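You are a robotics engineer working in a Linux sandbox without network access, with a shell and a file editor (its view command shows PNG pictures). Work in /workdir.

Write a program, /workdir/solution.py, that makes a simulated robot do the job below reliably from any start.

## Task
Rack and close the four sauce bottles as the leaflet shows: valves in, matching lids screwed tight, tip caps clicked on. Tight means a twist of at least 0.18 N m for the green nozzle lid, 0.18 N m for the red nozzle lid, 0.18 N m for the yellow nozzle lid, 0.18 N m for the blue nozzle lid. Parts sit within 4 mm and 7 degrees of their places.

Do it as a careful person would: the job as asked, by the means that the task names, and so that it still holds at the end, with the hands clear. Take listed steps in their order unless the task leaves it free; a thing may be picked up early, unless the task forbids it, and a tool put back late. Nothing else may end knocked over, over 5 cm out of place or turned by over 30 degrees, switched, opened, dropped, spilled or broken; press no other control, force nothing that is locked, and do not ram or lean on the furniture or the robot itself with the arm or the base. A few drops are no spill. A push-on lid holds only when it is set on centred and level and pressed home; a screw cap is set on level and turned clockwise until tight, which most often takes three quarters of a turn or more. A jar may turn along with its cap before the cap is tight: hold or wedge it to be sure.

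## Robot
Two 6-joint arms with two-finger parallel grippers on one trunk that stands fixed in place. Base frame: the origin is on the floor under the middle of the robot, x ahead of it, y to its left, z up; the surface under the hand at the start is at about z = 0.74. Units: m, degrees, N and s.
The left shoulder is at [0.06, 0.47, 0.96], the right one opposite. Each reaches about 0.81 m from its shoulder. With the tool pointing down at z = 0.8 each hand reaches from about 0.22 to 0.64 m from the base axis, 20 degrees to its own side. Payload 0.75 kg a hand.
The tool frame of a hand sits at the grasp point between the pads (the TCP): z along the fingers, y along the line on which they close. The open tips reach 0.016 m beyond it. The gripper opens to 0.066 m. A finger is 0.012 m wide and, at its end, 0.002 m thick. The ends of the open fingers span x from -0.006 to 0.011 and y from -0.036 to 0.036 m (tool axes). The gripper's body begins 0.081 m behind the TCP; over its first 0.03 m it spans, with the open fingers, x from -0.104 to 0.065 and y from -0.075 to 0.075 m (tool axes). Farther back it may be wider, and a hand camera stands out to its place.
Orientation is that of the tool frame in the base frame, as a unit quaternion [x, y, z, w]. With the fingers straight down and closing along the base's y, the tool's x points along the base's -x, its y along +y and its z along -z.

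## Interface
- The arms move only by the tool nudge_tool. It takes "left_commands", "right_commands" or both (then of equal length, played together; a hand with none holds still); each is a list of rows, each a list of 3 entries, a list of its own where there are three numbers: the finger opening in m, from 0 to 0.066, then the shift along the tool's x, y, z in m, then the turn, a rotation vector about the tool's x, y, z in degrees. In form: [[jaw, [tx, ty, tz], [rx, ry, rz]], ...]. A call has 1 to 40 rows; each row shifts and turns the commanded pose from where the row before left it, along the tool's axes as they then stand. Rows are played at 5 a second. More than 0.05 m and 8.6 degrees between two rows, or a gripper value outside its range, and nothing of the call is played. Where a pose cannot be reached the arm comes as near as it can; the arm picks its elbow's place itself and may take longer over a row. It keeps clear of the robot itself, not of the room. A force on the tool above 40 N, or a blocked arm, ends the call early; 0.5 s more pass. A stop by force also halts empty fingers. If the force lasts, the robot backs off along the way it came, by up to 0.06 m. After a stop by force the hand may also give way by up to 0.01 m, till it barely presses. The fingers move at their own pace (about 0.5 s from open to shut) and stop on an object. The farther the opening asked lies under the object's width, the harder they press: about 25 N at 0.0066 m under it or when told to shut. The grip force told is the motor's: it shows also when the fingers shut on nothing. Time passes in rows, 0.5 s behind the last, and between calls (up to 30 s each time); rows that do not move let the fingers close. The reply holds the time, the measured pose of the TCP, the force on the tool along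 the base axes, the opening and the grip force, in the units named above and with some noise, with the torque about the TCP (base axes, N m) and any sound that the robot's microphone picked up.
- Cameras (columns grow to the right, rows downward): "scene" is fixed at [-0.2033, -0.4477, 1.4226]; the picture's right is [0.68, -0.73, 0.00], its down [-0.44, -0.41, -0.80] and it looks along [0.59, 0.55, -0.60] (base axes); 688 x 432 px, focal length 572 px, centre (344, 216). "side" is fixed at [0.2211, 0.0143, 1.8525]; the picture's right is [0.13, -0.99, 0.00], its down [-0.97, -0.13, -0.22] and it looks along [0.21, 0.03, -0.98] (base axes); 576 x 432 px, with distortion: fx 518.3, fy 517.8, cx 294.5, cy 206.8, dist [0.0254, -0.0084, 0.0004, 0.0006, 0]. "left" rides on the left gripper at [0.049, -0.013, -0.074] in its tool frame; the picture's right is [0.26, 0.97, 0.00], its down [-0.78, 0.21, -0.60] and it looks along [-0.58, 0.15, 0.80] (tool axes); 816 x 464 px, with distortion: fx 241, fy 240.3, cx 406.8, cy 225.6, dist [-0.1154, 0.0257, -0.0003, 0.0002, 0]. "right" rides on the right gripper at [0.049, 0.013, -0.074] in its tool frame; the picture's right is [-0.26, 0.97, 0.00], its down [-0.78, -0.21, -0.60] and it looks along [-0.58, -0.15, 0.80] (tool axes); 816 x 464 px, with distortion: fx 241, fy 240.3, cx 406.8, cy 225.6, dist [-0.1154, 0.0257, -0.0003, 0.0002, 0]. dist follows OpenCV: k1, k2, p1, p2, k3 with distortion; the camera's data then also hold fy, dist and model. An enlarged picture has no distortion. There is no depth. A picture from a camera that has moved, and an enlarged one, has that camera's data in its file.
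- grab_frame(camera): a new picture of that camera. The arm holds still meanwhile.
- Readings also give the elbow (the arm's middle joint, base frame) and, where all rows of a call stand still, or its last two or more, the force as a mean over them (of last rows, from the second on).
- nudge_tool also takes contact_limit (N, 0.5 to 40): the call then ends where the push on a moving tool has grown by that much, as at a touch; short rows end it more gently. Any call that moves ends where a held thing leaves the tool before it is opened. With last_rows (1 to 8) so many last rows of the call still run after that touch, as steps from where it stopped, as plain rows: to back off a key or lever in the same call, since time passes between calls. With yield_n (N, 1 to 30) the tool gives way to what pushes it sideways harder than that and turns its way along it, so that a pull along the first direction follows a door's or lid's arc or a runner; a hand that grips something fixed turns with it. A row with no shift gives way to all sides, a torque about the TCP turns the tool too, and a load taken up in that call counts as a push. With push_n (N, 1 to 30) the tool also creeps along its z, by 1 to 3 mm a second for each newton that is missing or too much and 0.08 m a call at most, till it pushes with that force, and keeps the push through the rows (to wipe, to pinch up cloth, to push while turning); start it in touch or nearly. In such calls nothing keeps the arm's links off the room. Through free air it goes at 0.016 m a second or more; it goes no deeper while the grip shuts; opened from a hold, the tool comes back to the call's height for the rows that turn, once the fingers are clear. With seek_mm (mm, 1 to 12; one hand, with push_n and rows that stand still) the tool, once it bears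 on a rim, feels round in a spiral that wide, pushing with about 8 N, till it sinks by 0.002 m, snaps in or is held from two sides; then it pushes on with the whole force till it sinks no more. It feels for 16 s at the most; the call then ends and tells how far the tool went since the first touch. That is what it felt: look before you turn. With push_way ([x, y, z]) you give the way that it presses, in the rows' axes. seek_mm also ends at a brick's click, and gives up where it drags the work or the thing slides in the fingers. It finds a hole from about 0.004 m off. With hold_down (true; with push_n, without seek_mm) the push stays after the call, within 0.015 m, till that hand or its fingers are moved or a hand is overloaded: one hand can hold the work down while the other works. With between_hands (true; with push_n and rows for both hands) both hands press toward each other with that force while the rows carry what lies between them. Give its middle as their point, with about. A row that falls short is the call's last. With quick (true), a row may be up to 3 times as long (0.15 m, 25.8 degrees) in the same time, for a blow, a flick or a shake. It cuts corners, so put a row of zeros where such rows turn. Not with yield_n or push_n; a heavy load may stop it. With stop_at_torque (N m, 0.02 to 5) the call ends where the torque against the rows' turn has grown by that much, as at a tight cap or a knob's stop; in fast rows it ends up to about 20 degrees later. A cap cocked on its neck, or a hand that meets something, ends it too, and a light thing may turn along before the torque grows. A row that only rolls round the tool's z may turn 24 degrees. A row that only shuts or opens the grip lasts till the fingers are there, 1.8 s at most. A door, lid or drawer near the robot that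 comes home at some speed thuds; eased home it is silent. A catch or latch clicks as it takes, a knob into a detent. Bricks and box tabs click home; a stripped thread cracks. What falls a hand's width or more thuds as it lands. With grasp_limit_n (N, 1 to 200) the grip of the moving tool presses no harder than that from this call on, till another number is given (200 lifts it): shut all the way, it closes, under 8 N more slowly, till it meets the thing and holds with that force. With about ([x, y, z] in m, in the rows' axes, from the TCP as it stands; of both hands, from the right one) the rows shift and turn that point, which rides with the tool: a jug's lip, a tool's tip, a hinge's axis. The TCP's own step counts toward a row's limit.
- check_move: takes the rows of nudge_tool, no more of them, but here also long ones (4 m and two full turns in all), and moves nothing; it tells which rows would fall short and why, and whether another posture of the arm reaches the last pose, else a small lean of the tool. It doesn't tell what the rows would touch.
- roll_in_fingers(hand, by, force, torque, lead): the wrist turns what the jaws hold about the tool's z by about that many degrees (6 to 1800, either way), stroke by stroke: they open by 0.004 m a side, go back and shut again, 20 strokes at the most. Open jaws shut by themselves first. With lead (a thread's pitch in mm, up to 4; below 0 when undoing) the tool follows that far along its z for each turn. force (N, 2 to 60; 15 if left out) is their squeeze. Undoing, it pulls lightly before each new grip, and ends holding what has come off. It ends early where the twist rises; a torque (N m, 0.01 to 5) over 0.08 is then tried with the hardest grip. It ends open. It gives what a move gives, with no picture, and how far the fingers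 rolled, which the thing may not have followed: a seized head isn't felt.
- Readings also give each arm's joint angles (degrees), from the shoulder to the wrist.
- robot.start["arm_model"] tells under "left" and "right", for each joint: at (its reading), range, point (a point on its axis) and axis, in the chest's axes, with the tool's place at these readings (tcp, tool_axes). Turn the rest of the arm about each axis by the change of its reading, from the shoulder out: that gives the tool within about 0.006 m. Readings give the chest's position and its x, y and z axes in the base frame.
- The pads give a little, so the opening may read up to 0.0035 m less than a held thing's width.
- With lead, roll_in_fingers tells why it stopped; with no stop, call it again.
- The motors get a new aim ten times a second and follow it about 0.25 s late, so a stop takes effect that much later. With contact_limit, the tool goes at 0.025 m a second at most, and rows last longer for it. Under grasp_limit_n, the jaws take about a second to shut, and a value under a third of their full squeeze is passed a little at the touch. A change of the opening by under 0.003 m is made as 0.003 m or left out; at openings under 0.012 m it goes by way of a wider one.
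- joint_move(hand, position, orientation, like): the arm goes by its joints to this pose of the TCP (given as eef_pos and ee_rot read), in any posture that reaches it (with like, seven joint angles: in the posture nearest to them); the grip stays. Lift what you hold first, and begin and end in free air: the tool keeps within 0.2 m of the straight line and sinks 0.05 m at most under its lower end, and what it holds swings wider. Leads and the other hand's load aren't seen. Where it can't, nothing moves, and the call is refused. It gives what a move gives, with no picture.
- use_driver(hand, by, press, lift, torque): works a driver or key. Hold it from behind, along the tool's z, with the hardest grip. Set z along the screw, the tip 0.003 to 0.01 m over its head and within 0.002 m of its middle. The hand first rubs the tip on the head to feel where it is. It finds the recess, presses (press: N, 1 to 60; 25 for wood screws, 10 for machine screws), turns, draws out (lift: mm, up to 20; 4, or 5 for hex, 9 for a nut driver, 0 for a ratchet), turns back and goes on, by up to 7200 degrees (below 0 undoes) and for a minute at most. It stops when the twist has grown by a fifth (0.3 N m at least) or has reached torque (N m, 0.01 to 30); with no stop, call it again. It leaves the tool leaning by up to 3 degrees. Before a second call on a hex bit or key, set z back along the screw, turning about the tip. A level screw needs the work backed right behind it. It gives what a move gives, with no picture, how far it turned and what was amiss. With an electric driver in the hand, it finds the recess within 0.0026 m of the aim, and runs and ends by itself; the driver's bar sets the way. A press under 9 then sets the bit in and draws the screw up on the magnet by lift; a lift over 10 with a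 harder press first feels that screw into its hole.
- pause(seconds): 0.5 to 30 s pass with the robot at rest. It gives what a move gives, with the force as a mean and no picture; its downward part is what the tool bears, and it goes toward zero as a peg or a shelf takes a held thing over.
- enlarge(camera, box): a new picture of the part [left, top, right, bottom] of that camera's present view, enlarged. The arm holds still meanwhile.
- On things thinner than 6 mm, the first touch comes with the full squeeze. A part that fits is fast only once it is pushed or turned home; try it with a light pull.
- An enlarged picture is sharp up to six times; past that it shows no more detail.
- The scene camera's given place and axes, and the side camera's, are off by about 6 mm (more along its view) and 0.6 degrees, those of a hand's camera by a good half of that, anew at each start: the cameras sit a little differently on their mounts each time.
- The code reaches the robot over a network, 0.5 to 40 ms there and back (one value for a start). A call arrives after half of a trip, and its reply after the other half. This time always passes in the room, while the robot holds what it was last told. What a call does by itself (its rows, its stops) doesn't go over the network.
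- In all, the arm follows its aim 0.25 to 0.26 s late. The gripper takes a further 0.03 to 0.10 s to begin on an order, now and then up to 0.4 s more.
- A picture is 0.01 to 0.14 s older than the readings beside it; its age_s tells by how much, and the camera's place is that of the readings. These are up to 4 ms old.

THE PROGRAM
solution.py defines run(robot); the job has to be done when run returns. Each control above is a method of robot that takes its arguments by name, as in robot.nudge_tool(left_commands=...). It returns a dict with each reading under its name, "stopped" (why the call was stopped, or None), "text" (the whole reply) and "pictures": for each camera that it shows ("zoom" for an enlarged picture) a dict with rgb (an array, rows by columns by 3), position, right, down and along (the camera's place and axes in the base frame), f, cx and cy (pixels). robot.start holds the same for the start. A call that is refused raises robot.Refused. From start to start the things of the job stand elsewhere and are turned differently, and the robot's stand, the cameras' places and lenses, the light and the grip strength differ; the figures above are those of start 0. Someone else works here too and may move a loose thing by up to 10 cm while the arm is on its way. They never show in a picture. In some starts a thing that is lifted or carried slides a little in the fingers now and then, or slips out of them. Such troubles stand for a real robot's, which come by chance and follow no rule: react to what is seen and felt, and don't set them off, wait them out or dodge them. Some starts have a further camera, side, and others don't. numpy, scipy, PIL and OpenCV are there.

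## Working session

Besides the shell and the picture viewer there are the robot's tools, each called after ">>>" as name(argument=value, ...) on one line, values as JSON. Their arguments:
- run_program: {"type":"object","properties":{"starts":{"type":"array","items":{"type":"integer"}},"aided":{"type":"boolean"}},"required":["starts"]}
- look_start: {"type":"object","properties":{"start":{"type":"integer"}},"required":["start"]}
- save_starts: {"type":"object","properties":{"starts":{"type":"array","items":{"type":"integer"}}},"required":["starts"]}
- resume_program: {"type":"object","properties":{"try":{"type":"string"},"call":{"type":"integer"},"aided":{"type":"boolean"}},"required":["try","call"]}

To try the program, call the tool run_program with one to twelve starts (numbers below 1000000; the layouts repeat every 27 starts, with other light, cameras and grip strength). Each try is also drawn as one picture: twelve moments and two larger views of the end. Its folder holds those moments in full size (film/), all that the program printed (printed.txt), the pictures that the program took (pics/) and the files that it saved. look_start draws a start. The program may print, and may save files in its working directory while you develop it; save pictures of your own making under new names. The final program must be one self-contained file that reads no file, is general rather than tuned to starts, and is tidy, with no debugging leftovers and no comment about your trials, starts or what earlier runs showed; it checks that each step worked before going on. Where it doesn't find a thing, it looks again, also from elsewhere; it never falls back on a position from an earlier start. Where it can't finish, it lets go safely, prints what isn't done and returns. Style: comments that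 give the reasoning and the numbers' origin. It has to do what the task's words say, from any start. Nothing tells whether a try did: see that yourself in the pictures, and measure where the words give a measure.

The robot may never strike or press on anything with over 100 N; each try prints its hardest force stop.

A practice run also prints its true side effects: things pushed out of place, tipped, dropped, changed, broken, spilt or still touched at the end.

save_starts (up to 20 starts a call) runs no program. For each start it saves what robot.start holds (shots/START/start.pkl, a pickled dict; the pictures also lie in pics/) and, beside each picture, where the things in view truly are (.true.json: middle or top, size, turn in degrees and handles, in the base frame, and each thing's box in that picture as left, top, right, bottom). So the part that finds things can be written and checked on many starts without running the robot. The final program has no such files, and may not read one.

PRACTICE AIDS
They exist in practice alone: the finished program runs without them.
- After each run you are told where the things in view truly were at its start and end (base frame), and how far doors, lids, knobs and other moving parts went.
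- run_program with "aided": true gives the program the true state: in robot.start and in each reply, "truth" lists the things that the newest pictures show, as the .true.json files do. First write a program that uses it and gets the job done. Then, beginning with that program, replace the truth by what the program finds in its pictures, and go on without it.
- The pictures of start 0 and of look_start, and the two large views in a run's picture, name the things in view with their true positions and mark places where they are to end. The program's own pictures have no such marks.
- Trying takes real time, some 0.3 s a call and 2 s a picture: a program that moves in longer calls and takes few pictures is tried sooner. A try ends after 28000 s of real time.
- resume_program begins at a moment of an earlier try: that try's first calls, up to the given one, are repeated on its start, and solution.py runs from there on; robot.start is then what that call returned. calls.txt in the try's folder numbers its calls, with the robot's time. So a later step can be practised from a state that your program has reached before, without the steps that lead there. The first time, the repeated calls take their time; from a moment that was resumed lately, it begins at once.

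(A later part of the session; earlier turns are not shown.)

```bash
cd /workdir && ls && wc -l src/*.py && cat src/g_bench.py
```

```text
ba.pkl
ba.py
build.sh
cl.py
dev.py
ed.py
exp
fingers.pkl
ksim.py
leaflets.pkl
lib.py
mont.py
pics
plot.py
prof_init.pkl
racks.pkl
replay.py
runs
shots
solution.py
src
src_old
start0
stops.py
t1.py
t10.py
t11.py
t12.py
t13.py
t14.py
t15.py
t16.py
t17.py
t2.py
t20.py
t21.py
t22.py
t23.py
t24.py
t3.py
t30.py
t31.py
t32.py
t33.py
t34.py
t4.py
t40.py
t41.py
t42.py
t43.py
t44.py
t5.py
t50.py
t51.py
t52.py
t53.py
t54.py
t55.py
t6.py
t60.py
t61.py
t62.py
t63.py
t64.py
t65.py
t7.py
t8.py
t9.py
v
wide.pkl
worlds
    97 src/a_geom.py
   271 src/b_shapes.py
   230 src/c_vision.py
   270 src/d_arm.py
   173 src/e_plan.py
   238 src/f_scene.py
   267 src/g_bench.py
   308 src/h_work.py
   599 src/i_job.py
  2453 total


# ------------------------------------------------------------------ the bench

KINDS = ("plate", "bottle", "valve", "lid", "cap")
# Where each arm looks from: x and y from the rack's middle (y toward its own side), height,
# heading (toward its own side) and tilt. The poses differ in every joint, so that the
# pictures tell the joints' errors apart, and together they cover that half of the table.
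LOOKOUTS = [(-0.13, 0.10, 0.99, -20, 12), (-0.17, 0.02, 0.96, -15, 35), (-0.16, 0.15, 0.95, -50, 45),
            (-0.06, 0.18, 0.97, -65, 22), (-0.10, 0.03, 0.96, 15, 20), (-0.24, 0.05, 1.02, -25, 0),
            (-0.22, 0.30, 1.04, 0, 10), (0.0, 0.27, 1.04, -5, 18), (-0.03, 0.40, 1.06, -75, 15)]
# More of them, steeply from above, for a part that the others do not show.
OVERHEADS = [(x, y, 1.0, heading, 10) for x, y, heading in (
    (-0.2, 0.0, -60), (-0.2, 0.15, 0), (-0.2, 0.33, -90), (-0.08, 0.3, 40), (0.05, 0.25, -20),
    (0.14, 0.33, -60), (-0.02, 0.12, -40), (-0.12, 0.2, -110))]
# The least share of its edges that far views must show of a part; a cap is only a few pixels wide.
PLAIN = {"bottle": 0.4, "valve": 0.35, "lid": 0.45, "cap": 0.2}
# A near picture shows about half of the edges of a part that is there, under a third of one that is not.
SEEN = 0.38
MATCH = 0.45


class Bench:
    """The arms, what is known of the things on the table, and the looking that it comes from."""

    def __init__(self, robot):
        self.arms = [Arm(robot, hand) for hand in HANDS]
        self.plate = Thing("plate", pose())
        self.parts = [self.plate] + [Thing(kind, pose(), "orange" if kind == "valve" else colour)
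                                     for kind in KINDS[1:] for colour in COLOURS]
        # The things whose places are known; the places of those that a glance
        # has wrongly taken for gone; and how often each lost one has been sought.
        self.things, self.trusted, self.sought = [], {}, collections.Counter()
        self.furniture = FURNITURE
        self.sightings = []
        self.rack = self.leaflet = None

    def lost(self):
        return [part for part in self.parts if part not in self.things]

    def loose(self):
        held = [arm.held for arm in self.arms]
        return [part for part in self.parts if part in self.things and part.on is None and part not in held]

    def lose(self, *parts):
        self.things = [thing for thing in self.things if thing not in parts]
        for part in parts:
            part.on = None
            part.lay(part.frame)

    def bodies(self, but=()):
        for arm in self.arms:
            if arm.held:
                arm.held.frame = arm.tool @ arm.in_hand
        return bodies_of(self.things, but)

    # Getting about.

    def other(self, arm):
        return self.arms[1 - self.arms.index(arm)]

    def in_reach(self, arm, goal):
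        """The goal, drawn toward the shoulder as far as is needed."""
        inward = unit((arm.chain.shoulder - goal[:3, 3]) * [1, 1, 0])
        poses = np.array([pose(inward * pull) @ goal for pull in np.arange(0, 0.25, 0.01)])
        return poses[(posture(arm, poses)[2] > 0.015).argmax()]

    def home(self, arm):
        """High on the arm's own side, out of the other's way."""
        return pose((0.36, 0.42 * arm.side, 1.09), tool_axes(-10 * arm.side, 10))

    def gaps(self, arm):
        """A function that tells the arm's clearance at poses."""
        obstacles = self.bodies([arm.held]) + self.furniture
        held = (arm.held, arm.in_hand) if arm.held else None
        return lambda poses: clearance(arm, poses, arm.jaw or arm.width, obstacles, held, self.other(arm))

    def travel(self, arm, goal):
        corners = route(arm.tool, goal, self.gaps(arm), self.rack.place[:2] + EDGES if arm.held else None)
        if corners is None:
            raise NoWay(f"the {arm.hand} arm finds no free way to {goal[:3, 3].round(3)}")
        arm.move(*corners, step=0.025 if arm.held else 0.04)
        if apart(arm.tool, goal)[0] > 0.015:
            raise Trouble(f"the {arm.hand} arm did not get to {goal[:3, 3].round(3)}")

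    def rise(self, arm, least=0.0):
        """Go straight up, by at least so much, until the hand is clear of all things."""
        poses = np.array([raised(arm.tool, lift) for lift in np.arange(least, least + 0.09, 0.005)])
        best = np.minimum(self.gaps(arm)(poses), 0.01).argmax()
        if best or least:
            arm.move(self.in_reach(arm, poses[best]) if posture(arm, poses)[2][best] < 0 else poses[best], step=0.02)

    def park(self, arm):
        if apart(arm.tool, self.home(arm))[0] > 0.03:
            self.travel(arm, self.home(arm))

    # Looking from afar.

    def sight(self, view, thing, reach, frame=None):
        """Note where a view shows a thing that may be off by reach; tells whether it does."""
        self.sightings = [s for s in self.sightings if s[:2] != (view, thing)]
        spread = spread_of(thing, max(reach, 3 * MM), max(reach, 3 * MM), max(reach / 0.003, 1))
        fit = fit_thing(view, thing, self.bodies([thing]), reach, spread, frame)
        if fit.share > 0.5 and fit.count > 15:
            fit.frame = inv(view.eye) @ fit.frame
            self.sightings.append((view, thing, fit))
            return True
        return False

    def sight_rack(self, view):
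        return any(self.sight(view, self.rack, 0.012, frame) for frame in racks_by_labels(view)[:1])

    def sight_all(self, views, things, reach):
        """Sight the things in the views that are near enough to them, and fit everything anew."""
        for thing, view in itertools.product(things, views):
            if np.linalg.norm(thing.place - view.eye[:3, 3]) < 0.55:
                self.sight(view, thing, reach)
        adjust(self.arms, self.sightings)
        for view in views:
            view.arm.place_view(view)

    def find_rack(self):
        for arm, x, y in itertools.product(self.arms, (0.34, 0.27, 0.41), (0.12, 0.2)):
            arm.move(self.in_reach(arm, pose((x, y * arm.side, 1.05), tool_axes(-15 * arm.side, 15))))
            view = arm.view()
            view.balance(BARE)
            for frame in racks_by_labels(view)[:1]:
                self.rack = Thing("rack", level(*frame[:2, 3]))
                if self.sight_rack(view):
                    self.things.append(self.rack)
                    return
            arm.move(self.home(arm))
        raise Trouble("the rack's base is not to be seen")

    def look_around(self, arm, lookouts):
        """Yield the arm's views from those lookouts that it can get to."""
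        self.park(self.other(arm))
        arm.jaw = OPEN
        for x, y, z, heading, tilt in lookouts:
            place = (max(self.rack.place[0] + x, 0.27), self.rack.place[1] + y * arm.side, z)
            goals = np.array([self.in_reach(arm, pose(place + UP * lift, tool_axes(heading * arm.side, tilt)))
                              for lift in (0, 0.03, 0.06)])
            free = self.gaps(arm)(goals) > 0.03
            if free.any():
                with contextlib.suppress(NoWay):
                    # Before the leaflet is found, the straight legs between the lookouts are the safe ones.
                    self.travel(arm, goals[free.argmax()]) if self.leaflet else arm.move(goals[free.argmax()])
                    yield arm.view()

    def chart(self, views):
        return Chart(views, self.rack.place[:2] + (0.01, 0.03), (0.31, 0.45))

    def detect(self, chart, kind):
        """Place the lost parts of a kind where the chart's views show them; gives those found."""
        wanted = [part for part in self.lost() if part.kind == kind]
        if not wanted:
            return []
        if kind == "plate":
            score, self.plate.frame = find_plate(chart, self.bodies())
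            # The row of holes scores about 0.65.
            self.things += wanted * (score > 0.4)
        elif kind == "bottle":
            rims = chart.rings(BOTTLE.height, 19.5 * MM, self.leaflet.placed())
            # Rim and outline together score over 1.1 for a bottle and under 0.9 for anything else.
            found = [part for vote, share, part in self.candidates(chart, rims, wanted[0], 8) if vote + share > 0.98]
            found = found[:len(wanted)]
            misses = [sauce_misses(chart.views, bottle, self.bodies() + bodies_of(found, [bottle])) for bottle in found]
            for part, bottle in zip(min(itertools.permutations(wanted, len(found)), key=lambda order: sum(
                    miss[COLOURS.index(part.colour)] for miss, part in zip(misses, order))), found):
                part.frame = bottle.frame
                self.things.append(part)
        else:
            for colour, votes in chart.discs({part.colour for part in wanted}, wanted[0].shape.radius, self.bodies()).items():
                own = [part for part in wanted if part.colour == colour]
                found = [part for vote, _, part in self.candidates(chart, votes, own[0], len(own) + 4) if vote > 0.35]
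                for part, seen in zip(own, found):
                    part.frame = seen.frame
                    self.things.append(part)
        return [part for part in wanted if part in self.things]

    def candidates(self, chart, votes, like, count):
        """Vote, share of edges seen, and a stand-in, for the peaks where such a part may stand; best first."""
        found = []
        for vote, place in chart.peaks(votes, count, like.shape.radius + 0.02):
            part = like.at(level(*place))
            taken = [np.linalg.norm((thing.place - place)[:2]) < thing.shape.radius for thing in self.things if thing.round]
            if vote > 0.2 and not any(taken):
                found.append((vote, evidence(chart.views, part, self.bodies()), part))
        return sorted((entry for entry in found if entry[1] > PLAIN[like.kind]), key=lambda entry: -entry[0] * (entry[1] + 0.2))

    def survey(self):
        """Find the rack, calibrate the arms on it, and then on each further thing that is found."""
        for arm in self.arms:
            arm.anchor()
        play({arm: arm.aims(spaced([arm.tool, self.in_reach(arm, raised(arm.tool, max(0, 1.05 - arm.tool[2, 3]))),
                                    self.home(arm)])) for arm in self.arms})
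        self.find_rack()
        views = []
        for arm in self.arms:
            own = []
            for view in self.look_around(arm, LOOKOUTS):
                own.append(view)
                view.balance(BARE)
                if self.sight_rack(view):
                    adjust(self.arms, self.sightings)
            arm.move(self.home(arm))
            arm.picture.gains = np.median([view.gains for view in own], axis=0)
            fit_mount(arm, own)
            adjust(self.arms, self.sightings)
            views += own
        self.take_stock(views)

    def take_stock(self, views):
        """Find all things in the views, the large ones first, since they hide the small ones."""
        self.sight_all(views, [self.rack], 0.008)
        chart = self.chart(views)
        self.sight_all(views, [self.rack] + self.detect(chart, "plate"), 0.005)
        self.leaflet = Thing("leaflet", find_leaflet(views, self.rack))
        self.things.append(self.leaflet)
        self.sight_all(views, self.detect(chart, "bottle"), 0.004)
        for kind in ("lid", "valve", "cap"):
            self.sight_all(views, self.detect(chart, kind), 0)
        self.furniture = FURNITURE + [(block, pose(self.rack.place * [1, 1, 0])) for block, _ in NEIGHBOURS]

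    # Looking from near by.

    def look(self, arm, thing, reach, spread, points=None, view=None, frame=None):
        """Fit a thing as this arm sees it now, in an enlarged picture of it or of some points of it."""
        self.bodies()
        view = view or arm.zoom(around(thing.corners() if points is None else points, reach))
        return fit_thing(view, thing, self.bodies([thing]), reach, spread, frame)

    def locate(self, arm, part, reach, view=None):
        """Correct the place of a part that rests on something; one that is not seen there is lost."""
        for reach, view in ((reach, view), (0.012, None)):
            fit = self.look(arm, part, reach, spread_of(part, reach, 3 * MM, 1 if part.on else 0.4), view=view)
            if fit.share > SEEN:
                part.frame = levelled(fit.frame)
                return
        # Where something stands before the camera, the picture tells nothing either way.
        if not fit.hidden:
            self.lose(part)
            raise Trouble(f"the {part.name} is not seen where it was")

    def gone(self, view, part):
        """Whether a view that has a clear sight of a loose part's place shows it empty."""
        shape, blockers = part.shape, self.bodies([part])
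        points = carry(part.frame, shape.skin * [0.4, 0.4, 0.6] if part.round else shape.skin)
        clear = in_sight(view, points, view.blockers + blockers, 4 * MM) & view.inside(view.project(points), 20)
        other, sight = self.other(view.arm), part.place - view.eye[:3, 3]
        middles, radii = arm_balls(other, other.tool[None], other.jaw)
        if part.angle or clear.mean() < 0.7 or np.linalg.norm(sight) > 0.36 or any(
                np.linalg.norm(np.cross(middles[0] - view.eye[:3, 3], unit(sight)), axis=1) < radii + 0.03):
            return False
        if part.kind in ("bottle", "plate"):
            return fit_thing(view, part, blockers, 5 * MM, spread_of(part, 5 * MM, 3 * MM, 1)).share < 0.3
        return view.sample(view.mask(part.colour), view.project(points[clear])).mean() < 0.2

    def glance(self, arm):
        """A wide picture, in which the loose parts nearby must still be where they were."""
        view = arm.view()
        gone = [part for part in self.loose()
                if np.linalg.norm(part.place - self.trusted.get(part, 0)) > 0.01 and self.gone(view, part)]
        if gone:
            self.lose(*gone)
            raise Trouble("no longer where it was: " + ", ".join(part.name for part in gone))
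        return view
```

```bash
cd /workdir && cat src/h_work.py
```

```text
# ------------------------------------------------------------- choosing grips

# The point of the pads that holds things, in the tool's frame.
PAD = np.array([4.5, 0, 11]) * MM
HEADINGS = np.arange(-180, 180, 10)
# Room around the hand: the least that will do, enough to look no further, and all that is of use.
LEAST, ENOUGH, AMPLE = 2.5 * MM, 7 * MM, 15 * MM
# The width of the plate's tabs, a tight lid's foot on its bottle, and the pitch of their thread.
TAB, TIGHT_AT, PITCH = 29.8 * MM, 120.5 * MM, 4 * MM


class Handling:
    """How a kind of part is handled. In mm: how high on it the pads take it when it stands, and when
    it has toppled (waist); the height of its seat on the thing below, how far above that it begins to
    enter, and how far above it is clear of that thing. In degrees from upright, after its outline: how
    else it can come to rest, and from how far it safely drops back onto its foot. Its weight in N."""

    def __init__(self, height, waist, seat, entry, clear, rests, rights, weight=0.0):
        self.height, self.waist, self.seat, self.entry, self.clear = np.array([height, waist, seat, entry, clear]) * MM
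        self.rests, self.rights, self.weight = rests, rights, weight


# A bottle is taken by its neck, a valve by its stem, a lid by its nozzle's cone. A bottle's seat is
# the base, under the plate; a lid's is where it rests on the thread before it is turned.
HANDLING = {"bottle": Handling(126, 55, -42.5, 52.5, 66, [90], 8, weight=2.0),
            "valve": Handling(19, 9.9, 125.3, 8.7, 21, [144, 180], 48),
            "lid": Handling(26, 9, 127, 9.2, 31, [90, 122], 36),
            "cap": Handling(12, 10, 43.5, 9.4, 21, [90, 180], 16)}

# An arm, its tool's poses where it takes a part and where it puts it, the width held, and the least room.
Move = collections.namedtuple("Move", "arm take put width room")


def grip_pose(place, heading, tilt):
    axes = tool_axes(heading, tilt)
    return pose(place - axes @ PAD, axes)


GRIPS = np.array([grip_pose(np.zeros(3), heading, tilt) for tilt in TILTS for heading in HEADINGS])
# Grips across a part's axis from all the way round, with either side of the hand up.
GRIPS_ACROSS = np.array([grip_pose(np.zeros(3), heading, tilt) for heading in (0, 180) for tilt in range(-180, 180, 5)])
# A cap is as long as it is wide, so it can also be taken by its ends, as when it has rolled against the rack.
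CAP_GRIPS = np.r_[GRIPS_ACROSS, twist([0, 0, 0, np.pi / 2, 0, 0]) @ GRIPS_ACROSS]


def jaw_for(width):
    """An opening that leaves 9 mm on either side."""
    return min(width + 0.018, OPEN)


def width_of(part):
    return part.shape.width(HANDLING[part.kind].height)


def headroom(part, pad):
    """How far above that height the pads wait: over the part, and over a lid that may stand beside it."""
    return max(part.corners()[:, 2].max() + 0.014, TABLE + LID.height + 0.012) - pad


def cone_height(tilt):
    """The height of PAD on a lid when the fingertips' lower corners all but rest on its top (17.8 mm)."""
    return (17.8 + 5 * np.cos(np.radians(tilt)) + 4.15 * np.sin(np.radians(abs(tilt))) + 1.5) * MM


class Grips:
    """Of poses for every tilt and heading, the one for each tilt that suits an arm best."""

    def __init__(self, arm, poses, room, width):
        outward = unit((poses[:, :3, 3] - arm.chain.shoulder) * [1, 1, 0])
        off = np.degrees(np.arccos((np.cross(poses[:, :3, 1], UP) * outward).sum(1).clip(-1, 1)))
        # Where there is room anyway, a well bent arm whose hand points away from the shoulder is the steadiest.
        liking = np.where(off < 95, room + 0.03 * posture(arm, poses)[2].clip(0, 0.06) - 3e-5 * off, -2)
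        best = np.arange(len(TILTS)) * len(HEADINGS) + liking.reshape(len(TILTS), -1).argmax(1)
        self.arm, self.width, self.poses, self.room, self.liking = arm, width, poses[best], room[best], liking[best]


def best_move(takes, puts):
    """The best way for one arm to take a part at one place and set it at another. The part stays
    upright, so the tilt is the same at both; near 20 degrees the camera sees the work best."""
    liking = np.array([np.minimum(take.liking, put.liking) + 0.2 * np.maximum(take.liking, put.liking) - take.arm.dislike
                       for take, put in zip(takes, puts)]) - 5e-5 * np.abs(TILTS - 20)
    hand, k = np.unravel_index(liking.argmax(), liking.shape)
    take, put = takes[hand], puts[hand]
    return Move(take.arm, take.poses[k], put.poses[k], take.width, min(take.room[k], put.room[k]))


class Planner(Bench):
    """Chooses arms, grips and places."""

    def stack(self, place):
        return [thing for thing in self.things if thing.round and np.linalg.norm((thing.place - place)[:2]) < 0.015]

    def distances(self, points, but):
        """How far each point is from all things but these."""
        return np.min([shape.distance(carry(inv(at), points.reshape(-1, 3)))
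                       for shape, at in self.bodies(but) + self.furniture[1:]], axis=0).reshape(points.shape[:-1])

    def room(self, arm, poses, width, rise, but):
        """The room at each pose and up to rise above it. The fingertips have to come near the table, so that
        only counts for the hand's body; a nearly straight arm is unsteady, so its reach to spare counts too."""
        body = (poses[:, 2, :3] @ BODY_BALLS[:, :3].T - BODY_BALLS[:, 3]).min(1) + poses[:, 2, 3] - TABLE
        room = np.minimum(body, 0.6 * posture(arm, poses)[2]).clip(max=AMPLE)
        obstacles = self.bodies(but) + self.furniture[1:]
        for lift in np.linspace(0, rise, 3):
            open_yet = room > -0.01
            room[open_yet] = np.minimum(room[open_yet], clearance(arm, raised(poses[open_yet], lift), jaw_for(width), obstacles))
        return room

    def choices(self, poses, width, rise, but, most=AMPLE):
        return [Grips(arm, poses, np.minimum(self.room(arm, poses, width, rise, but), most), width) for arm in self.arms]

    def grips(self, part, place, rise, but=(), most=AMPLE):
        """Each arm's grips on the part, were it to stand at that place; most is what each may count as room."""
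        poses = pose(place + UP * HANDLING[part.kind].height) @ GRIPS
        return self.choices(poses, width_of(part), rise, [part, *but, *self.stack(place)], most)

    def takes(self, part, place=None, but=()):
        place = part.place if place is None else place
        return self.grips(part, place, headroom(part.at(pose(place)), place[2] + HANDLING[part.kind].height), but)

    def access(self, part, but=()):
        """The room that the best grip on a part has."""
        return max(grips.room.max() for grips in self.takes(part, but=but))

    def access_later(self, part):
        """The same when its turn has come: with a full rack, and with the other loose parts gone."""
        seat, now = self.plate_seat(), self.things
        stacks = [("bottle", 0), ("lid", TIGHT_AT)][:1 + (part.kind in ("lid", "cap"))]
        self.things = [self.rack, self.leaflet, self.plate.at(seat)] + [
            Thing(kind, self.rack.frame @ pose((0, y, BASE.height + z))) for kind, z in stacks for y in SLOTS]
        room, self.things = self.access(part), now
        return room

    def viewpoints(self, part, place):
        """Yield moves to where a hand's camera has a part of that size at that place in full view, just short
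        of the fingertips: 18 degrees off the tool's z. Their lines of sight are 25 degrees apart."""
        sight = np.array([-0.31, 0, 0.95])
        target = (0.049, 0, -0.074) + (0.14 + part.shape.height) * sight
        poses = pose(place + UP * part.shape.height / 2) @ GRIPS @ pose(PAD - target)
        fresh = np.ones(len(poses), bool)
        while (move := best_move(*[self.choices(poses, OPEN, 0, [part], np.where(fresh, AMPLE, -1))] * 2)).room > 0:
            yield move
            fresh &= (poses[:, :3, :3] @ sight) @ (move.take[:3, :3] @ sight) < np.cos(np.radians(25))

    def spots(self, part, near):
        """Free places for a part, well within the table's edges and 0.035 m apart, the nearest first."""
        grid = np.array(list(itertools.product(np.arange(-0.23, 0.17, 0.01), np.arange(-0.32, 0.38, 0.01), [0])))
        grid = grid + self.rack.place * [1, 1, 0] + UP * TABLE
        grid = grid[self.distances(grid + UP * 0.005, [part]) > part.shape.radius + 0.035]
        while len(grid):
            spot = grid[np.linalg.norm((grid - near)[:, :2], axis=1).argmin()]
            grid = grid[np.linalg.norm(grid - spot, axis=1) > 0.035]
            yield spot

    def common_spots(self, part, count):
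        """Spots before the rack, midway between the arms, where both get at a part easily."""
        return itertools.islice(self.spots(part, np.array([max(0.33, self.rack.place[0] - 0.2), 0, TABLE])), count)

    def plan(self, part, seat, but=()):
        """The room on a part's way to its seat, the first move of that way, and whether that goes
        to the seat itself and not to a spot where either arm can take the part anew."""
        # The camera should see the seat. With the hand tilted backward the held part hides it,
        # and past 30 degrees the hole under a bottle gets out of the picture.
        sight = np.interp(TILTS, (-5, 0, 30, 45), (-1, AMPLE, AMPLE, 4 * MM if part.kind == "bottle" else AMPLE))
        takes = self.takes(part, but=but)
        puts = self.grips(part, seat, HANDLING[part.kind].clear, but, np.repeat(sight, len(HEADINGS)))
        move = best_move(takes, puts)
        best = (move.room, move, True)
        # A second move has its own risk, so it has to give 2 mm more room.
        hope = min(max(grips.room.max() for grips in both) for both in (takes, puts)) - 2 * MM
        for spot in self.common_spots(part, 10):
            if best[0] >= min(ENOUGH, hope):
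                break
            there = self.takes(part, spot, but)
            move = best_move(takes, there)
            best = max(best, (min(move.room, best_move(there, puts).room) - 2 * MM, move, False), key=lambda way: way[0])
        return best

    def in_the_way(self, room_without, places):
        """The loose parts near these places that have to go for room_without(parts) to be enough."""
        def distance(part):
            return min(np.linalg.norm((part.place - place)[:2]) for place in places)

        away = sorted((part for part in self.loose() if part.round and not part.angle and 0.01 < distance(part) < 0.25),
                      key=distance)
        best = min(ENOUGH, room_without(away))
        for part in away[::-1]:
            if best <= 0 or room_without([other for other in away if other is not part]) > max(0, best - 2 * MM):
                away.remove(part)
        return away

    def aside(self, part, room_without, others):
        """A move that takes a part to the nearest spot where it is in nobody's way."""
        takes, frame = self.takes(part), part.frame
        wanted, needed = np.clip([room_without([part] + others), self.access(part)], 2 * MM, ENOUGH) - 2 * MM
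        for spot in itertools.islice(self.spots(part, part.place), 70):
            part.frame = level(*spot)
            helps = self.access_later(part) > ENOUGH and room_without(others) >= wanted
            part.frame = frame
            if helps:
                move = best_move(takes, self.takes(part, spot))
                if move.room > needed:
                    return move
        raise NoWay(f"the {part.name} is in the way, and there is no place for it")

    def waist_grips(self, part, bodies, but=()):
        """For each of these poses of a part: the grips on its waist, and each arm's room at them."""
        waist = HANDLING[part.kind].waist
        width = part.shape.width(waist)
        poses = bodies[:, None] @ pose(UP * waist) @ (CAP_GRIPS if part.kind == "cap" else GRIPS_ACROSS)
        fingers, ground = finger_balls(jaw_for(width)), (bodies[0, 2, :3] @ part.shape.corners.T).min() + bodies[0, 2, 3]
        fit = (poses[..., 2, :3] @ fingers[:, :3].T - fingers[:, 3]).min(2) + poses[..., 2, 3] > ground
        room = np.full((2, *fit.shape), -1.0)
        for own, arm in zip(room, self.arms):
            own[fit] = self.room(arm, poses[fit], width, 0.05, [part, *but])
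        return poses, room

    def fallen_grips(self, part, but=()):
        """The same as it lies. On its head it may be taken from any side; on its side, where level jaws
        have no room, with jaws that lean by 20 degrees, which still get past it on their way down."""
        rolls = (0, -20, 20) if part.angle % 180 else HEADINGS[::2]
        poses, room = self.waist_grips(part, np.array([part.placed()[0][1] @ level(0, 0, 0, a) for a in np.radians(rolls)]), but)
        return poses, np.where(np.abs(poses[..., 2, 1]) < 0.1, room, room.clip(max=ENOUGH))

    def rightings(self, part):
        """First moves of ways to stand a toppled part up, the best first. The hand turns it by about 90 degrees
        at most, and not in every direction, so it may have to be laid down and taken anew on the way."""
        def toll(room):
            # Counted in moves: 5 mm of room are as risky as one more move.
            return np.where(room > 0, ((AMPLE - room) / 0.01) ** 4, np.inf)

        how, found = HANDLING[part.kind], []
        takes, room = self.fallen_grips(part)
        states = np.array(list(itertools.product(np.radians(HEADINGS[::2]), [0, how.rights / 2, how.rights, *how.rests])))
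        stands = states[:, 1] <= how.rights
        for spot in itertools.chain(itertools.islice(self.spots(part, part.place), 2), self.common_spots(part, 3)):
            bodies = np.array([level(*spot, yaw) @ part.shape.resting(angle) for yaw, angle in states])
            puts, there = self.waist_grips(part, bodies)
            skins = np.array([carry(body, part.shape.skin) for body in bodies])
            there = np.minimum(there, self.distances(skins, [part]).min(1)[:, None] - 0.01)
            left = np.where(stands, 0.5 * states[:, 1] / how.rights, np.inf)
            for _ in range(2):
                onward = (toll(there) + left[:, None]).min(1, keepdims=True)
                left = np.where(stands, left, 1.5 + (toll(there) + onward).min((0, 2)))
            total = toll(room.max(1, keepdims=True)) + toll(there) + left[:, None]
            for hand, state in zip(*np.nonzero(np.isfinite(total.min(2)))):
                grip = total[hand, state].argmin()
                take, put = takes[room[hand, :, grip].argmax(), grip], puts[state, grip]
                length, angle = apart(take, put)
                found.append((total[hand, state, grip] + 2 * length + angle / 180, Move(
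                    self.arms[hand], take, put, part.shape.width(how.waist), there[hand, state, grip])))
        return [move for _, move in sorted(found, key=lambda entry: entry[0])]

    def righting(self, part):
        """The best of them for which there is a free way from the one pose to the other."""
        for move in self.rightings(part)[:20]:
            held = (part, inv(move.take) @ part.placed()[0][1])
            gaps = functools.partial(clearance, move.arm, jaw=move.width, obstacles=self.bodies([part]) + self.furniture, held=held)
            if route(raised(move.take, 0.04), raised(move.put, 0.04), gaps, self.rack.place[:2] + EDGES):
                return move
        raise NoWay(f"no hand can stand the {part.name} up")

    def plate_seat(self):
        return self.rack.frame @ pose((0, 0, BASE.height + POST.profile[1, 1]))

    def plate_way(self):
        """The plate's poses: lifted, before the pins, over them (7 mm above their tips), and on the posts."""
        over = raised(self.plate_seat(), 0.026)
        return raised(self.plate.frame, over[2, 3] - self.plate.place[2]), pose((-0.03, 0, 0)) @ over, over, self.plate_seat()

    def plate_grips(self, but=()):
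        """The room on the plate's way, and for each arm its grip across the tab at its own end."""
        corners = [self.plate.frame, *self.plate_way()]
        way = np.concatenate([along(a, b) for a, b in zip(corners, corners[1:])])
        but = [self.plate, self.rack, *but]
        rooms, grips = [self.distances(np.array([carry(frame, PLATE.skin) for frame in way]), but).min()], {}
        for arm in self.arms:
            choices = np.array([grip_pose(np.array([0, arm.side * 0.164, 0.008]), -90 * arm.side, tilt) for tilt in TILTS])
            room = self.room(arm, (way[:, None] @ choices).reshape(-1, 4, 4), TAB, 0.03, but).reshape(len(way), -1).min(0)
            # Tilted backward, the hands would meet over the plate.
            best = (room - 5e-5 * np.abs(TILTS - 25) - arm.dislike - (TILTS < 0)).argmax()
            rooms.append(room[best])
            grips[arm] = choices[best]
        return min(rooms), grips

    def strokes(self, lid):
        """The arm and the tilt that turn a lid best, and the first and last heading of a long and of a short
        clockwise stroke. Over more than 120 degrees the arm's errors would drag the bottle about."""
        headings, found = np.arange(175, -180, -5), []
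        for arm, (k, tilt) in itertools.product(self.arms, enumerate(TILTS)):
            poses = np.array([grip_pose(lid.place + UP * (cone_height(tilt) - 0.006), h, tilt) for h in headings])
            free = self.room(arm, poses, width_of(lid), 0.012, self.stack(lid.place)) > 5 * MM
            stretch = np.linalg.norm(posture(arm, poses)[1] - arm.chain.shoulder, axis=1)
            for first, end in np.flatnonzero(np.diff(np.r_[False, free, False])).reshape(-1, 2):
                best, spans = first + stretch[first:end].argmin(), []
                for steps in np.minimum((24, 8), end - 1 - first):
                    spans.append(np.clip(best - steps // 2, first, end - 1 - steps) + np.array([0, steps]))
                # An upright hand presses with less strain on its wrist; past 0.55 m the
                # arm is so straight that its friction drowns the twist that it feels.
                worth = (2.5 * np.ptp(spans[0]) - 0.25 * abs(tilt - 5) - 500 * max(stretch[spans[1]].max() - 0.55, 0)
                         - 3000 * arm.dislike[k])
                if end - first > 4:
                    found.append((worth, arm, tilt, *headings[np.array(spans)]))
        if not found:
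            raise Trouble(f"no arm has room to turn the {lid.name}")
        return max(found, key=lambda entry: entry[0])[1:]
```

```bash
cd /workdir && sed -n 1,330p src/i_job.py
```

```text
# ------------------------------------------------------------- handling parts

def holding(arm, frame):
    """The tool's pose with the held part at that pose."""
    return frame @ inv(arm.in_hand)


def foot(arm):
    return carry(arm.tool, arm.in_hand[:3, 3])


def holds(arm):
    """Whether the fingers are still held apart; the thinnest piece of any part is 8 mm wide."""
    return arm.width > 4 * MM


class Handler(Planner):
    """Takes round parts, sets them down, and stands them up when they have toppled."""

    def look_held(self, arm):
        """Find how the part sits in the fingers. They centre it between them, but it may slide or swivel."""
        part = arm.held
        # The fingers hide much of a small part, and its shadow on them has edges of its own.
        for reach, swivel, seen in ((3 * MM, 2, SEEN), (12 * MM, 10, 0.3)):
            if not holds(arm):
                raise Trouble(f"the {part.name} is not in the fingers")
            fit = self.look(arm, part, reach, np.r_[reach, 1 * MM, reach, np.radians([0.8, swivel, 0.005])])
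            if fit.share > seen:
                arm.in_hand = inv(arm.tool) @ fit.frame
                return
        raise Trouble(f"the {part.name} is not seen in the fingers")

    def grasp(self, part, move):
        """Come down on a part and shut the fingers on it; gives the tool's pose in the part's frame."""
        arm = move.arm
        if not part.angle % 180:
            part.frame = level(*part.place, yaw_of(move.take))
        grip, lift = inv(part.frame) @ move.take, headroom(part, carry(move.take, PAD)[2])
        self.park(self.other(arm))
        arm.jaw = jaw_for(move.width)
        self.travel(arm, raised(move.take, lift))
        self.locate(arm, part, 6 * MM, self.glance(arm))
        arm.move(raised(part.frame @ grip, lift - 0.005), part.frame @ grip, step=0.015)
        self.locate(arm, part, 3 * MM)
        arm.settle(part.frame @ grip, PAD, 1 * MM, 1 * MM)
        arm.grip(0.0, still=2)
        if abs(arm.width - move.width) > 5 * MM:
            raise Trouble(f"the fingers shut to {arm.width} m on the {part.name}")
        return grip

    def fetch(self, part, move):
        """Take a part and lift it; gives the pose in which the move is to leave it."""
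        arm = move.arm
        goal = move.put @ inv(self.grasp(part, move)) @ part.bodies[0][1]
        part.lay(part.placed()[0][1])
        arm.held, arm.source, arm.load = part, part.frame, HANDLING[part.kind].weight
        arm.in_hand = inv(arm.tool) @ part.frame
        arm.in_hand[1, 3] -= carry(arm.in_hand, UP * HANDLING[part.kind].waist)[1]
        self.rise(arm, 0.02)
        self.look_held(arm)
        return goal

    def lower(self, arm, goal, **options):
        """Lower the held part to a pose in which it is borne; aim 2 mm deeper, so that it does touch."""
        play({arm: arm.aims(spaced([arm.tool, holding(arm, raised(goal, -2 * MM))], 0.012))}, **options)

    def unload(self, arm):
        """From here on the part is borne by what it stands on, though the fingers are still shut."""
        arm.held.frame, arm.held, arm.load = levelled(arm.tool @ arm.in_hand), None, 0.0

    def withdraw(self, arm, lift=0.02):
        arm.jaw = arm.jaw or jaw_for(arm.width)
        play({arm: arm.aims([arm.tool])}, still=2)
        self.rise(arm, lift)

    def relocate(self, part, move):
        """Carry an upright part to another place on the table, and see that it stands there."""
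        arm, goal = move.arm, self.fetch(part, move)
        self.travel(arm, holding(arm, raised(goal, 0.02)))
        self.glance(arm)
        self.look_held(arm)
        self.lower(arm, goal)
        self.unload(arm)
        self.withdraw(arm)
        self.locate(arm, part, 4 * MM)

    def make_room(self, room_without, places):
        away = self.in_the_way(room_without, places)
        while away:
            part = away.pop(0)
            self.relocate(part, self.aside(part, room_without, away))

    def clear_behind(self):
        """Bring forward the parts that no hand will get at once the bottles stand before them."""
        for part in self.loose():
            if part.round and self.access_later(part) < min(ENOUGH, self.access(part, self.loose())) - 2 * MM:
                with contextlib.suppress(NoWay):
                    if self.access(part) < LEAST:
                        self.make_room(functools.partial(self.access, part), [part.place])
                    move = self.aside(part, lambda but: AMPLE, [])
                    self.relocate(part, move)

    def examine(self, part, place, rests):
        """See from near by whether a lost part is about that place, upright or at one of the rests, and how.
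        It takes two sides: from one alone, a cap that stands has the outline of one that lies."""
        guesses = [part.at(level(*place, yaw), angle) for angle in (0, *rests)
                   for yaw in np.radians(np.arange(0, 360, 15 if angle % 180 else 360))]
        scores, reach = collections.defaultdict(list), 0.015 + part.shape.height / 3
        for move in itertools.islice(self.viewpoints(part, place), 4):
            arm = move.arm
            self.park(self.other(arm))
            arm.jaw = OPEN
            with contextlib.suppress(NoWay):
                self.travel(arm, move.take)
                if not scores:
                    view = arm.zoom(around(np.vstack([guess.corners() for guess in guesses]), reach))
                    guesses.sort(key=lambda guess: -match(view, guess, self.bodies(), reach))
                    guesses = [guess for angle in (0, *rests) for guess in [g for g in guesses if g.angle == angle][:4]]
                view = arm.zoom(around(np.vstack([guess.corners() for guess in guesses]), 4 * MM))
                for guess in guesses:
                    scores[guess].append(match(view, guess, self.bodies(), 3 * MM))
                best = max(guesses, key=lambda guess: np.mean(scores[guess]))
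                if np.mean(scores[best]) < MATCH:
                    return False
                if len(scores[best]) == 2:
                    break
        if scores:
            part.lay(best.frame, best.angle)
            self.things.append(part)
        return part in self.things

    def stand_up(self, part):
        """Turn a toppled part upright again."""
        for _ in range(5):
            if self.fallen_grips(part)[1].max() < ENOUGH - 2 * MM:
                self.make_room(lambda but: self.fallen_grips(part, but)[1].max(), [part.place])
            move = self.righting(part)
            arm, goal = move.arm, self.fetch(part, move)
            self.rise(arm, 0.02)
            self.travel(arm, holding(arm, raised(goal, 0.04)))
            self.look_held(arm)
            self.lower(arm, goal)
            self.unload(arm)
            self.lose(part)
            self.withdraw(arm, part.shape.height + 0.01)
            if not self.examine(part, np.r_[carry(goal, UP * part.shape.height / 4)[:2], TABLE], HANDLING[part.kind].rests):
                raise Trouble(f"the {part.name} is not seen where it was set down")
            if not part.angle:
                return
        raise Trouble(f"the {part.name} does not stay upright")

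    def let_go(self, arm, put_back):
        """Set down what the arm holds, where it came from or else right below; open, and go up clear of everything."""
        arm.anchor()
        part = arm.held
        if part and holds(arm):
            if put_back:
                self.rise(arm)
                self.travel(arm, holding(arm, raised(arm.source, 0.04)))
            # The part may have slid in the fingers, so feel for the table.
            drop = part.corners()[:, 2].min() - TABLE
            with contextlib.suppress(Trouble):
                self.lower(arm, raised(arm.tool @ arm.in_hand, -drop), contact_limit=12)
            arm.anchor()
        if part:
            self.unload(arm)
            self.lose(part)
        self.withdraw(arm, max(0.02, 0.95 - arm.tool[2, 3]))

    def recover(self):
        """Bring both arms home with empty hands, and remember the tilts at which things went wrong."""
        for arm in self.arms:
            if not arm.held and apart(arm.tool, self.home(arm))[0] < 0.03:
                continue
            arm.dislike += 3 * MM * np.exp(-((TILTS - tilt_of(arm.tool)) / 10) ** 2)
            for put_back in (True, True, False):
                try:
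                    self.let_go(arm, put_back)
                    self.park(arm)
                    break
                except Trouble as trouble:
                    print(trouble)


# -------------------------------------------------------------------- the job

# The middle slots come first, while the outer ones still leave the hands room.
ORDER = ("red", "yellow", "green", "blue")
# Where a part is offered to its seat: where that is seen, twice, and then around it.
OFFERS = [np.zeros(3)] * 2 + [1.6 * MM * np.array([np.cos(a), np.sin(a), 0]) for a in np.radians([0, 180, 60, 240, 120, 300])]
# Pressed down, a bottle resists a twist with about 0.009 N m for each N: 12 N keep it still while
# its lid runs down the thread, and with 26 N it only turns along well past the 0.18 N m asked.
LIGHT_PRESS, HARD_PRESS = 12.0, 26.0
# How much more twist than in free air the wrist must read for a lid to count as tight.
TWIST = 0.19


def ramp(arm, goal, first, last):
    """Aims that change a downward push by 3 N a row; a sudden one would overshoot."""
    pushes = np.linspace(first, last, int(abs(last - first) / 3) + 2)[1:]
    return arm.aims([goal] * len(pushes), -np.outer(pushes, UP))


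def plate_end(arm, frame):
    return carry(frame, list(itertools.product((-0.036, 0.036), (0.1 * arm.side, 0.18 * arm.side), (0, 0.01))))


class Job(Handler):
    """The steps of the leaflet, each with its check."""

    def part(self, kind, colour):
        return next(part for part in self.parts if (part.kind, part.colour) == (kind, colour))

    def carrier(self, kind, colour):
        """The thing that takes a part, and the seat in that thing's frame."""
        seat = np.array([0, SLOTS[COLOURS.index(colour)] * (kind == "bottle"), HANDLING[kind].seat])
        return self.plate if kind == "bottle" else self.part("lid" if kind == "cap" else "bottle", colour), seat

    def seated(self, kind, colour):
        """The part of that kind that has been set on at that colour's slot, or None."""
        return next((part for part in self.parts if part.kind == kind and part.on is self.carrier(kind, colour)[0]
                     and part.colour in (colour, "orange")), None)

    def is_done(self, kind, colour):
        part = self.plate if kind == "plate" else self.seated(kind, colour)
        return part is not None and part.on is not None and (part.fast or kind not in ("lid", "cap"))

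    # Parts that have got lost.

    def seek_on_seat(self, part):
        """A part that was last known right over a seat of its own may well be on it."""
        for colour in COLOURS:
            carrier, seat = self.carrier(part.kind, colour)
            place = carry(carrier.frame, seat)
            if (part.colour in (colour, "orange") and carrier.on and not self.seated(part.kind, colour)
                    and np.linalg.norm((part.place - place)[:2]) < 0.025 and self.examine(part, place, [])):
                if np.linalg.norm((part.place - place)[:2]) < 5 * MM and part.place[2] < place[2] + 4 * MM:
                    part.on = carrier
                return

    def seek_in(self, chart, tried):
        """Look for the lost parts in a chart's views. The patches of their colours
        are examined, unless they have been tried, since they may have toppled."""
        if self.plate in self.lost() and evidence(chart.views, self.plate.at(self.plate_seat()), self.bodies()) > 0.45:
            self.join_plate()
        self.detect(chart, "plate")
        self.detect(chart, "bottle")
        for part in [part for part in self.lost() if part.round]:
            radius = part.shape.radius
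            votes = chart.discs([part.colour], radius, self.bodies(), 0.7 * radius, 0)[part.colour]
            patches = [peak for peak in chart.peaks(votes, 5, radius + 0.02) if peak[0] > 0.2]
            for _, place in sorted(patches, key=lambda peak: np.linalg.norm(peak[1] - part.place) - peak[0])[:3]:
                if part in self.lost() and all(np.linalg.norm(place - old) > 0.015 for old in tried[part]):
                    tried[part].append(place)
                    on_base = BASE.covers(carry(inv(self.rack.frame), [place])[:, :2], 0)[0]
                    self.examine(part, place + UP * BASE.height * on_base, HANDLING[part.kind].rests)

    def seek(self, kind):
        """Look for each part that has got lost, and once more when the turn of its kind has come:
        first with the arm on whose side it was, then with the other, then from elsewhere."""
        before = {part: part.place.copy() for part in self.lost() if self.sought[part] <= (part.kind == kind)}
        for part in before:
            if part.round:
                self.seek_on_seat(part)
        side = sum(place[1] - self.rack.place[1] for place in before.values())
        views, tried = [], collections.defaultdict(list)
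        for lookouts, arm in itertools.product((LOOKOUTS, OVERHEADS), sorted(self.arms, key=lambda arm: -arm.side * side)):
            if before.keys() & self.lost():
                views += self.look_around(arm, lookouts)
                self.seek_in(self.chart(views), tried)
        self.trusted.update({part: place for part, place in before.items() if np.linalg.norm(part.place - place) < 0.01})
        self.sought = collections.Counter({part: self.sought[part] + (part in before) for part in self.lost()})

    # The plate. Its two holes fit their pins to 0.75 mm, so each hand guides its own end.

    def carry_plate(self, *frames):
        arms = [arm for arm in self.arms if arm.held]
        ends = [arm.tool @ arm.in_hand for arm in arms]
        way = spaced([between(ends[0], ends[-1], 0.5), *frames], 0.02, 3)
        play({arm: arm.aims([holding(arm, frame) for frame in way]) for arm in arms})

    def look_at_end(self, arm, frame, reach, degrees):
        """The plate's pose as this arm sees its own end."""
        spread = spread_of(self.plate, reach, 3 * MM, degrees)
        fit = self.look(arm, self.plate, reach, spread, plate_end(arm, frame), frame=frame)
        if fit.share < SEEN:
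            self.lose(self.plate)
            raise Trouble("the plate is not seen where it was")
        return fit.frame

    def release_plate(self):
        for arm in self.arms:
            arm.held, arm.load, arm.jaw = None, 0.0, jaw_for(TAB)
        play({arm: arm.aims([arm.tool]) for arm in self.arms}, still=2)
        play({arm: arm.aims(spaced([arm.tool, raised(arm.tool, 0.03)], 0.02)) for arm in self.arms})

    def take_plate(self):
        ends = carry(self.plate.frame, np.outer(POSTS, [0, 1, 0]))
        if self.plate_grips()[0] < ENOUGH - 2 * MM:
            self.make_room(lambda but: self.plate_grips(but)[0], [self.plate.place, self.rack.place, *ends])
        room, grips = self.plate_grips()
        if room < LEAST:
            raise Trouble("the hands have no room at the plate")
        for arm in self.arms:
            arm.jaw = jaw_for(TAB)
            self.travel(arm, raised(self.plate.frame @ grips[arm], 0.03))
            self.glance(arm)
        seen = {arm: self.look_at_end(arm, self.plate.frame, 6 * MM, 0.6) for arm in self.arms}
        play({arm: arm.aims(spaced([arm.tool, raised(seen[arm] @ grips[arm], 0.018), seen[arm] @ grips[arm]], 0.012))
              for arm in self.arms})
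        for arm in self.arms:
            arm.settle(seen[arm] @ grips[arm], PAD, 1 * MM)
        for arm in self.arms:
            arm.jaw = 0.0
        play({arm: [] for arm in self.arms}, still=2)
        for arm in self.arms:
            arm.held, arm.in_hand, arm.source, arm.load = self.plate, inv(arm.tool) @ seen[arm], self.plate.frame, 0.6

    def hang_plate(self, before, seat):
        """See both holes and both pins, and lower the one onto the other; tells whether both went on."""
        self.carry_plate(before)
        holes, pins = {}, {}
        for arm in self.arms:
            if not holds(arm):
                raise Trouble(f"the plate is not in the {arm.hand} hand")
            arm.in_hand = inv(arm.tool) @ self.look_at_end(arm, arm.tool @ arm.in_hand, 4 * MM, 2)
            post = self.rack.placed()[1 + self.arms.index(arm)][1]
            fit = self.look(arm, self.rack, 4 * MM, spread_of(self.rack, 4 * MM, 3 * MM, 0.4),
```

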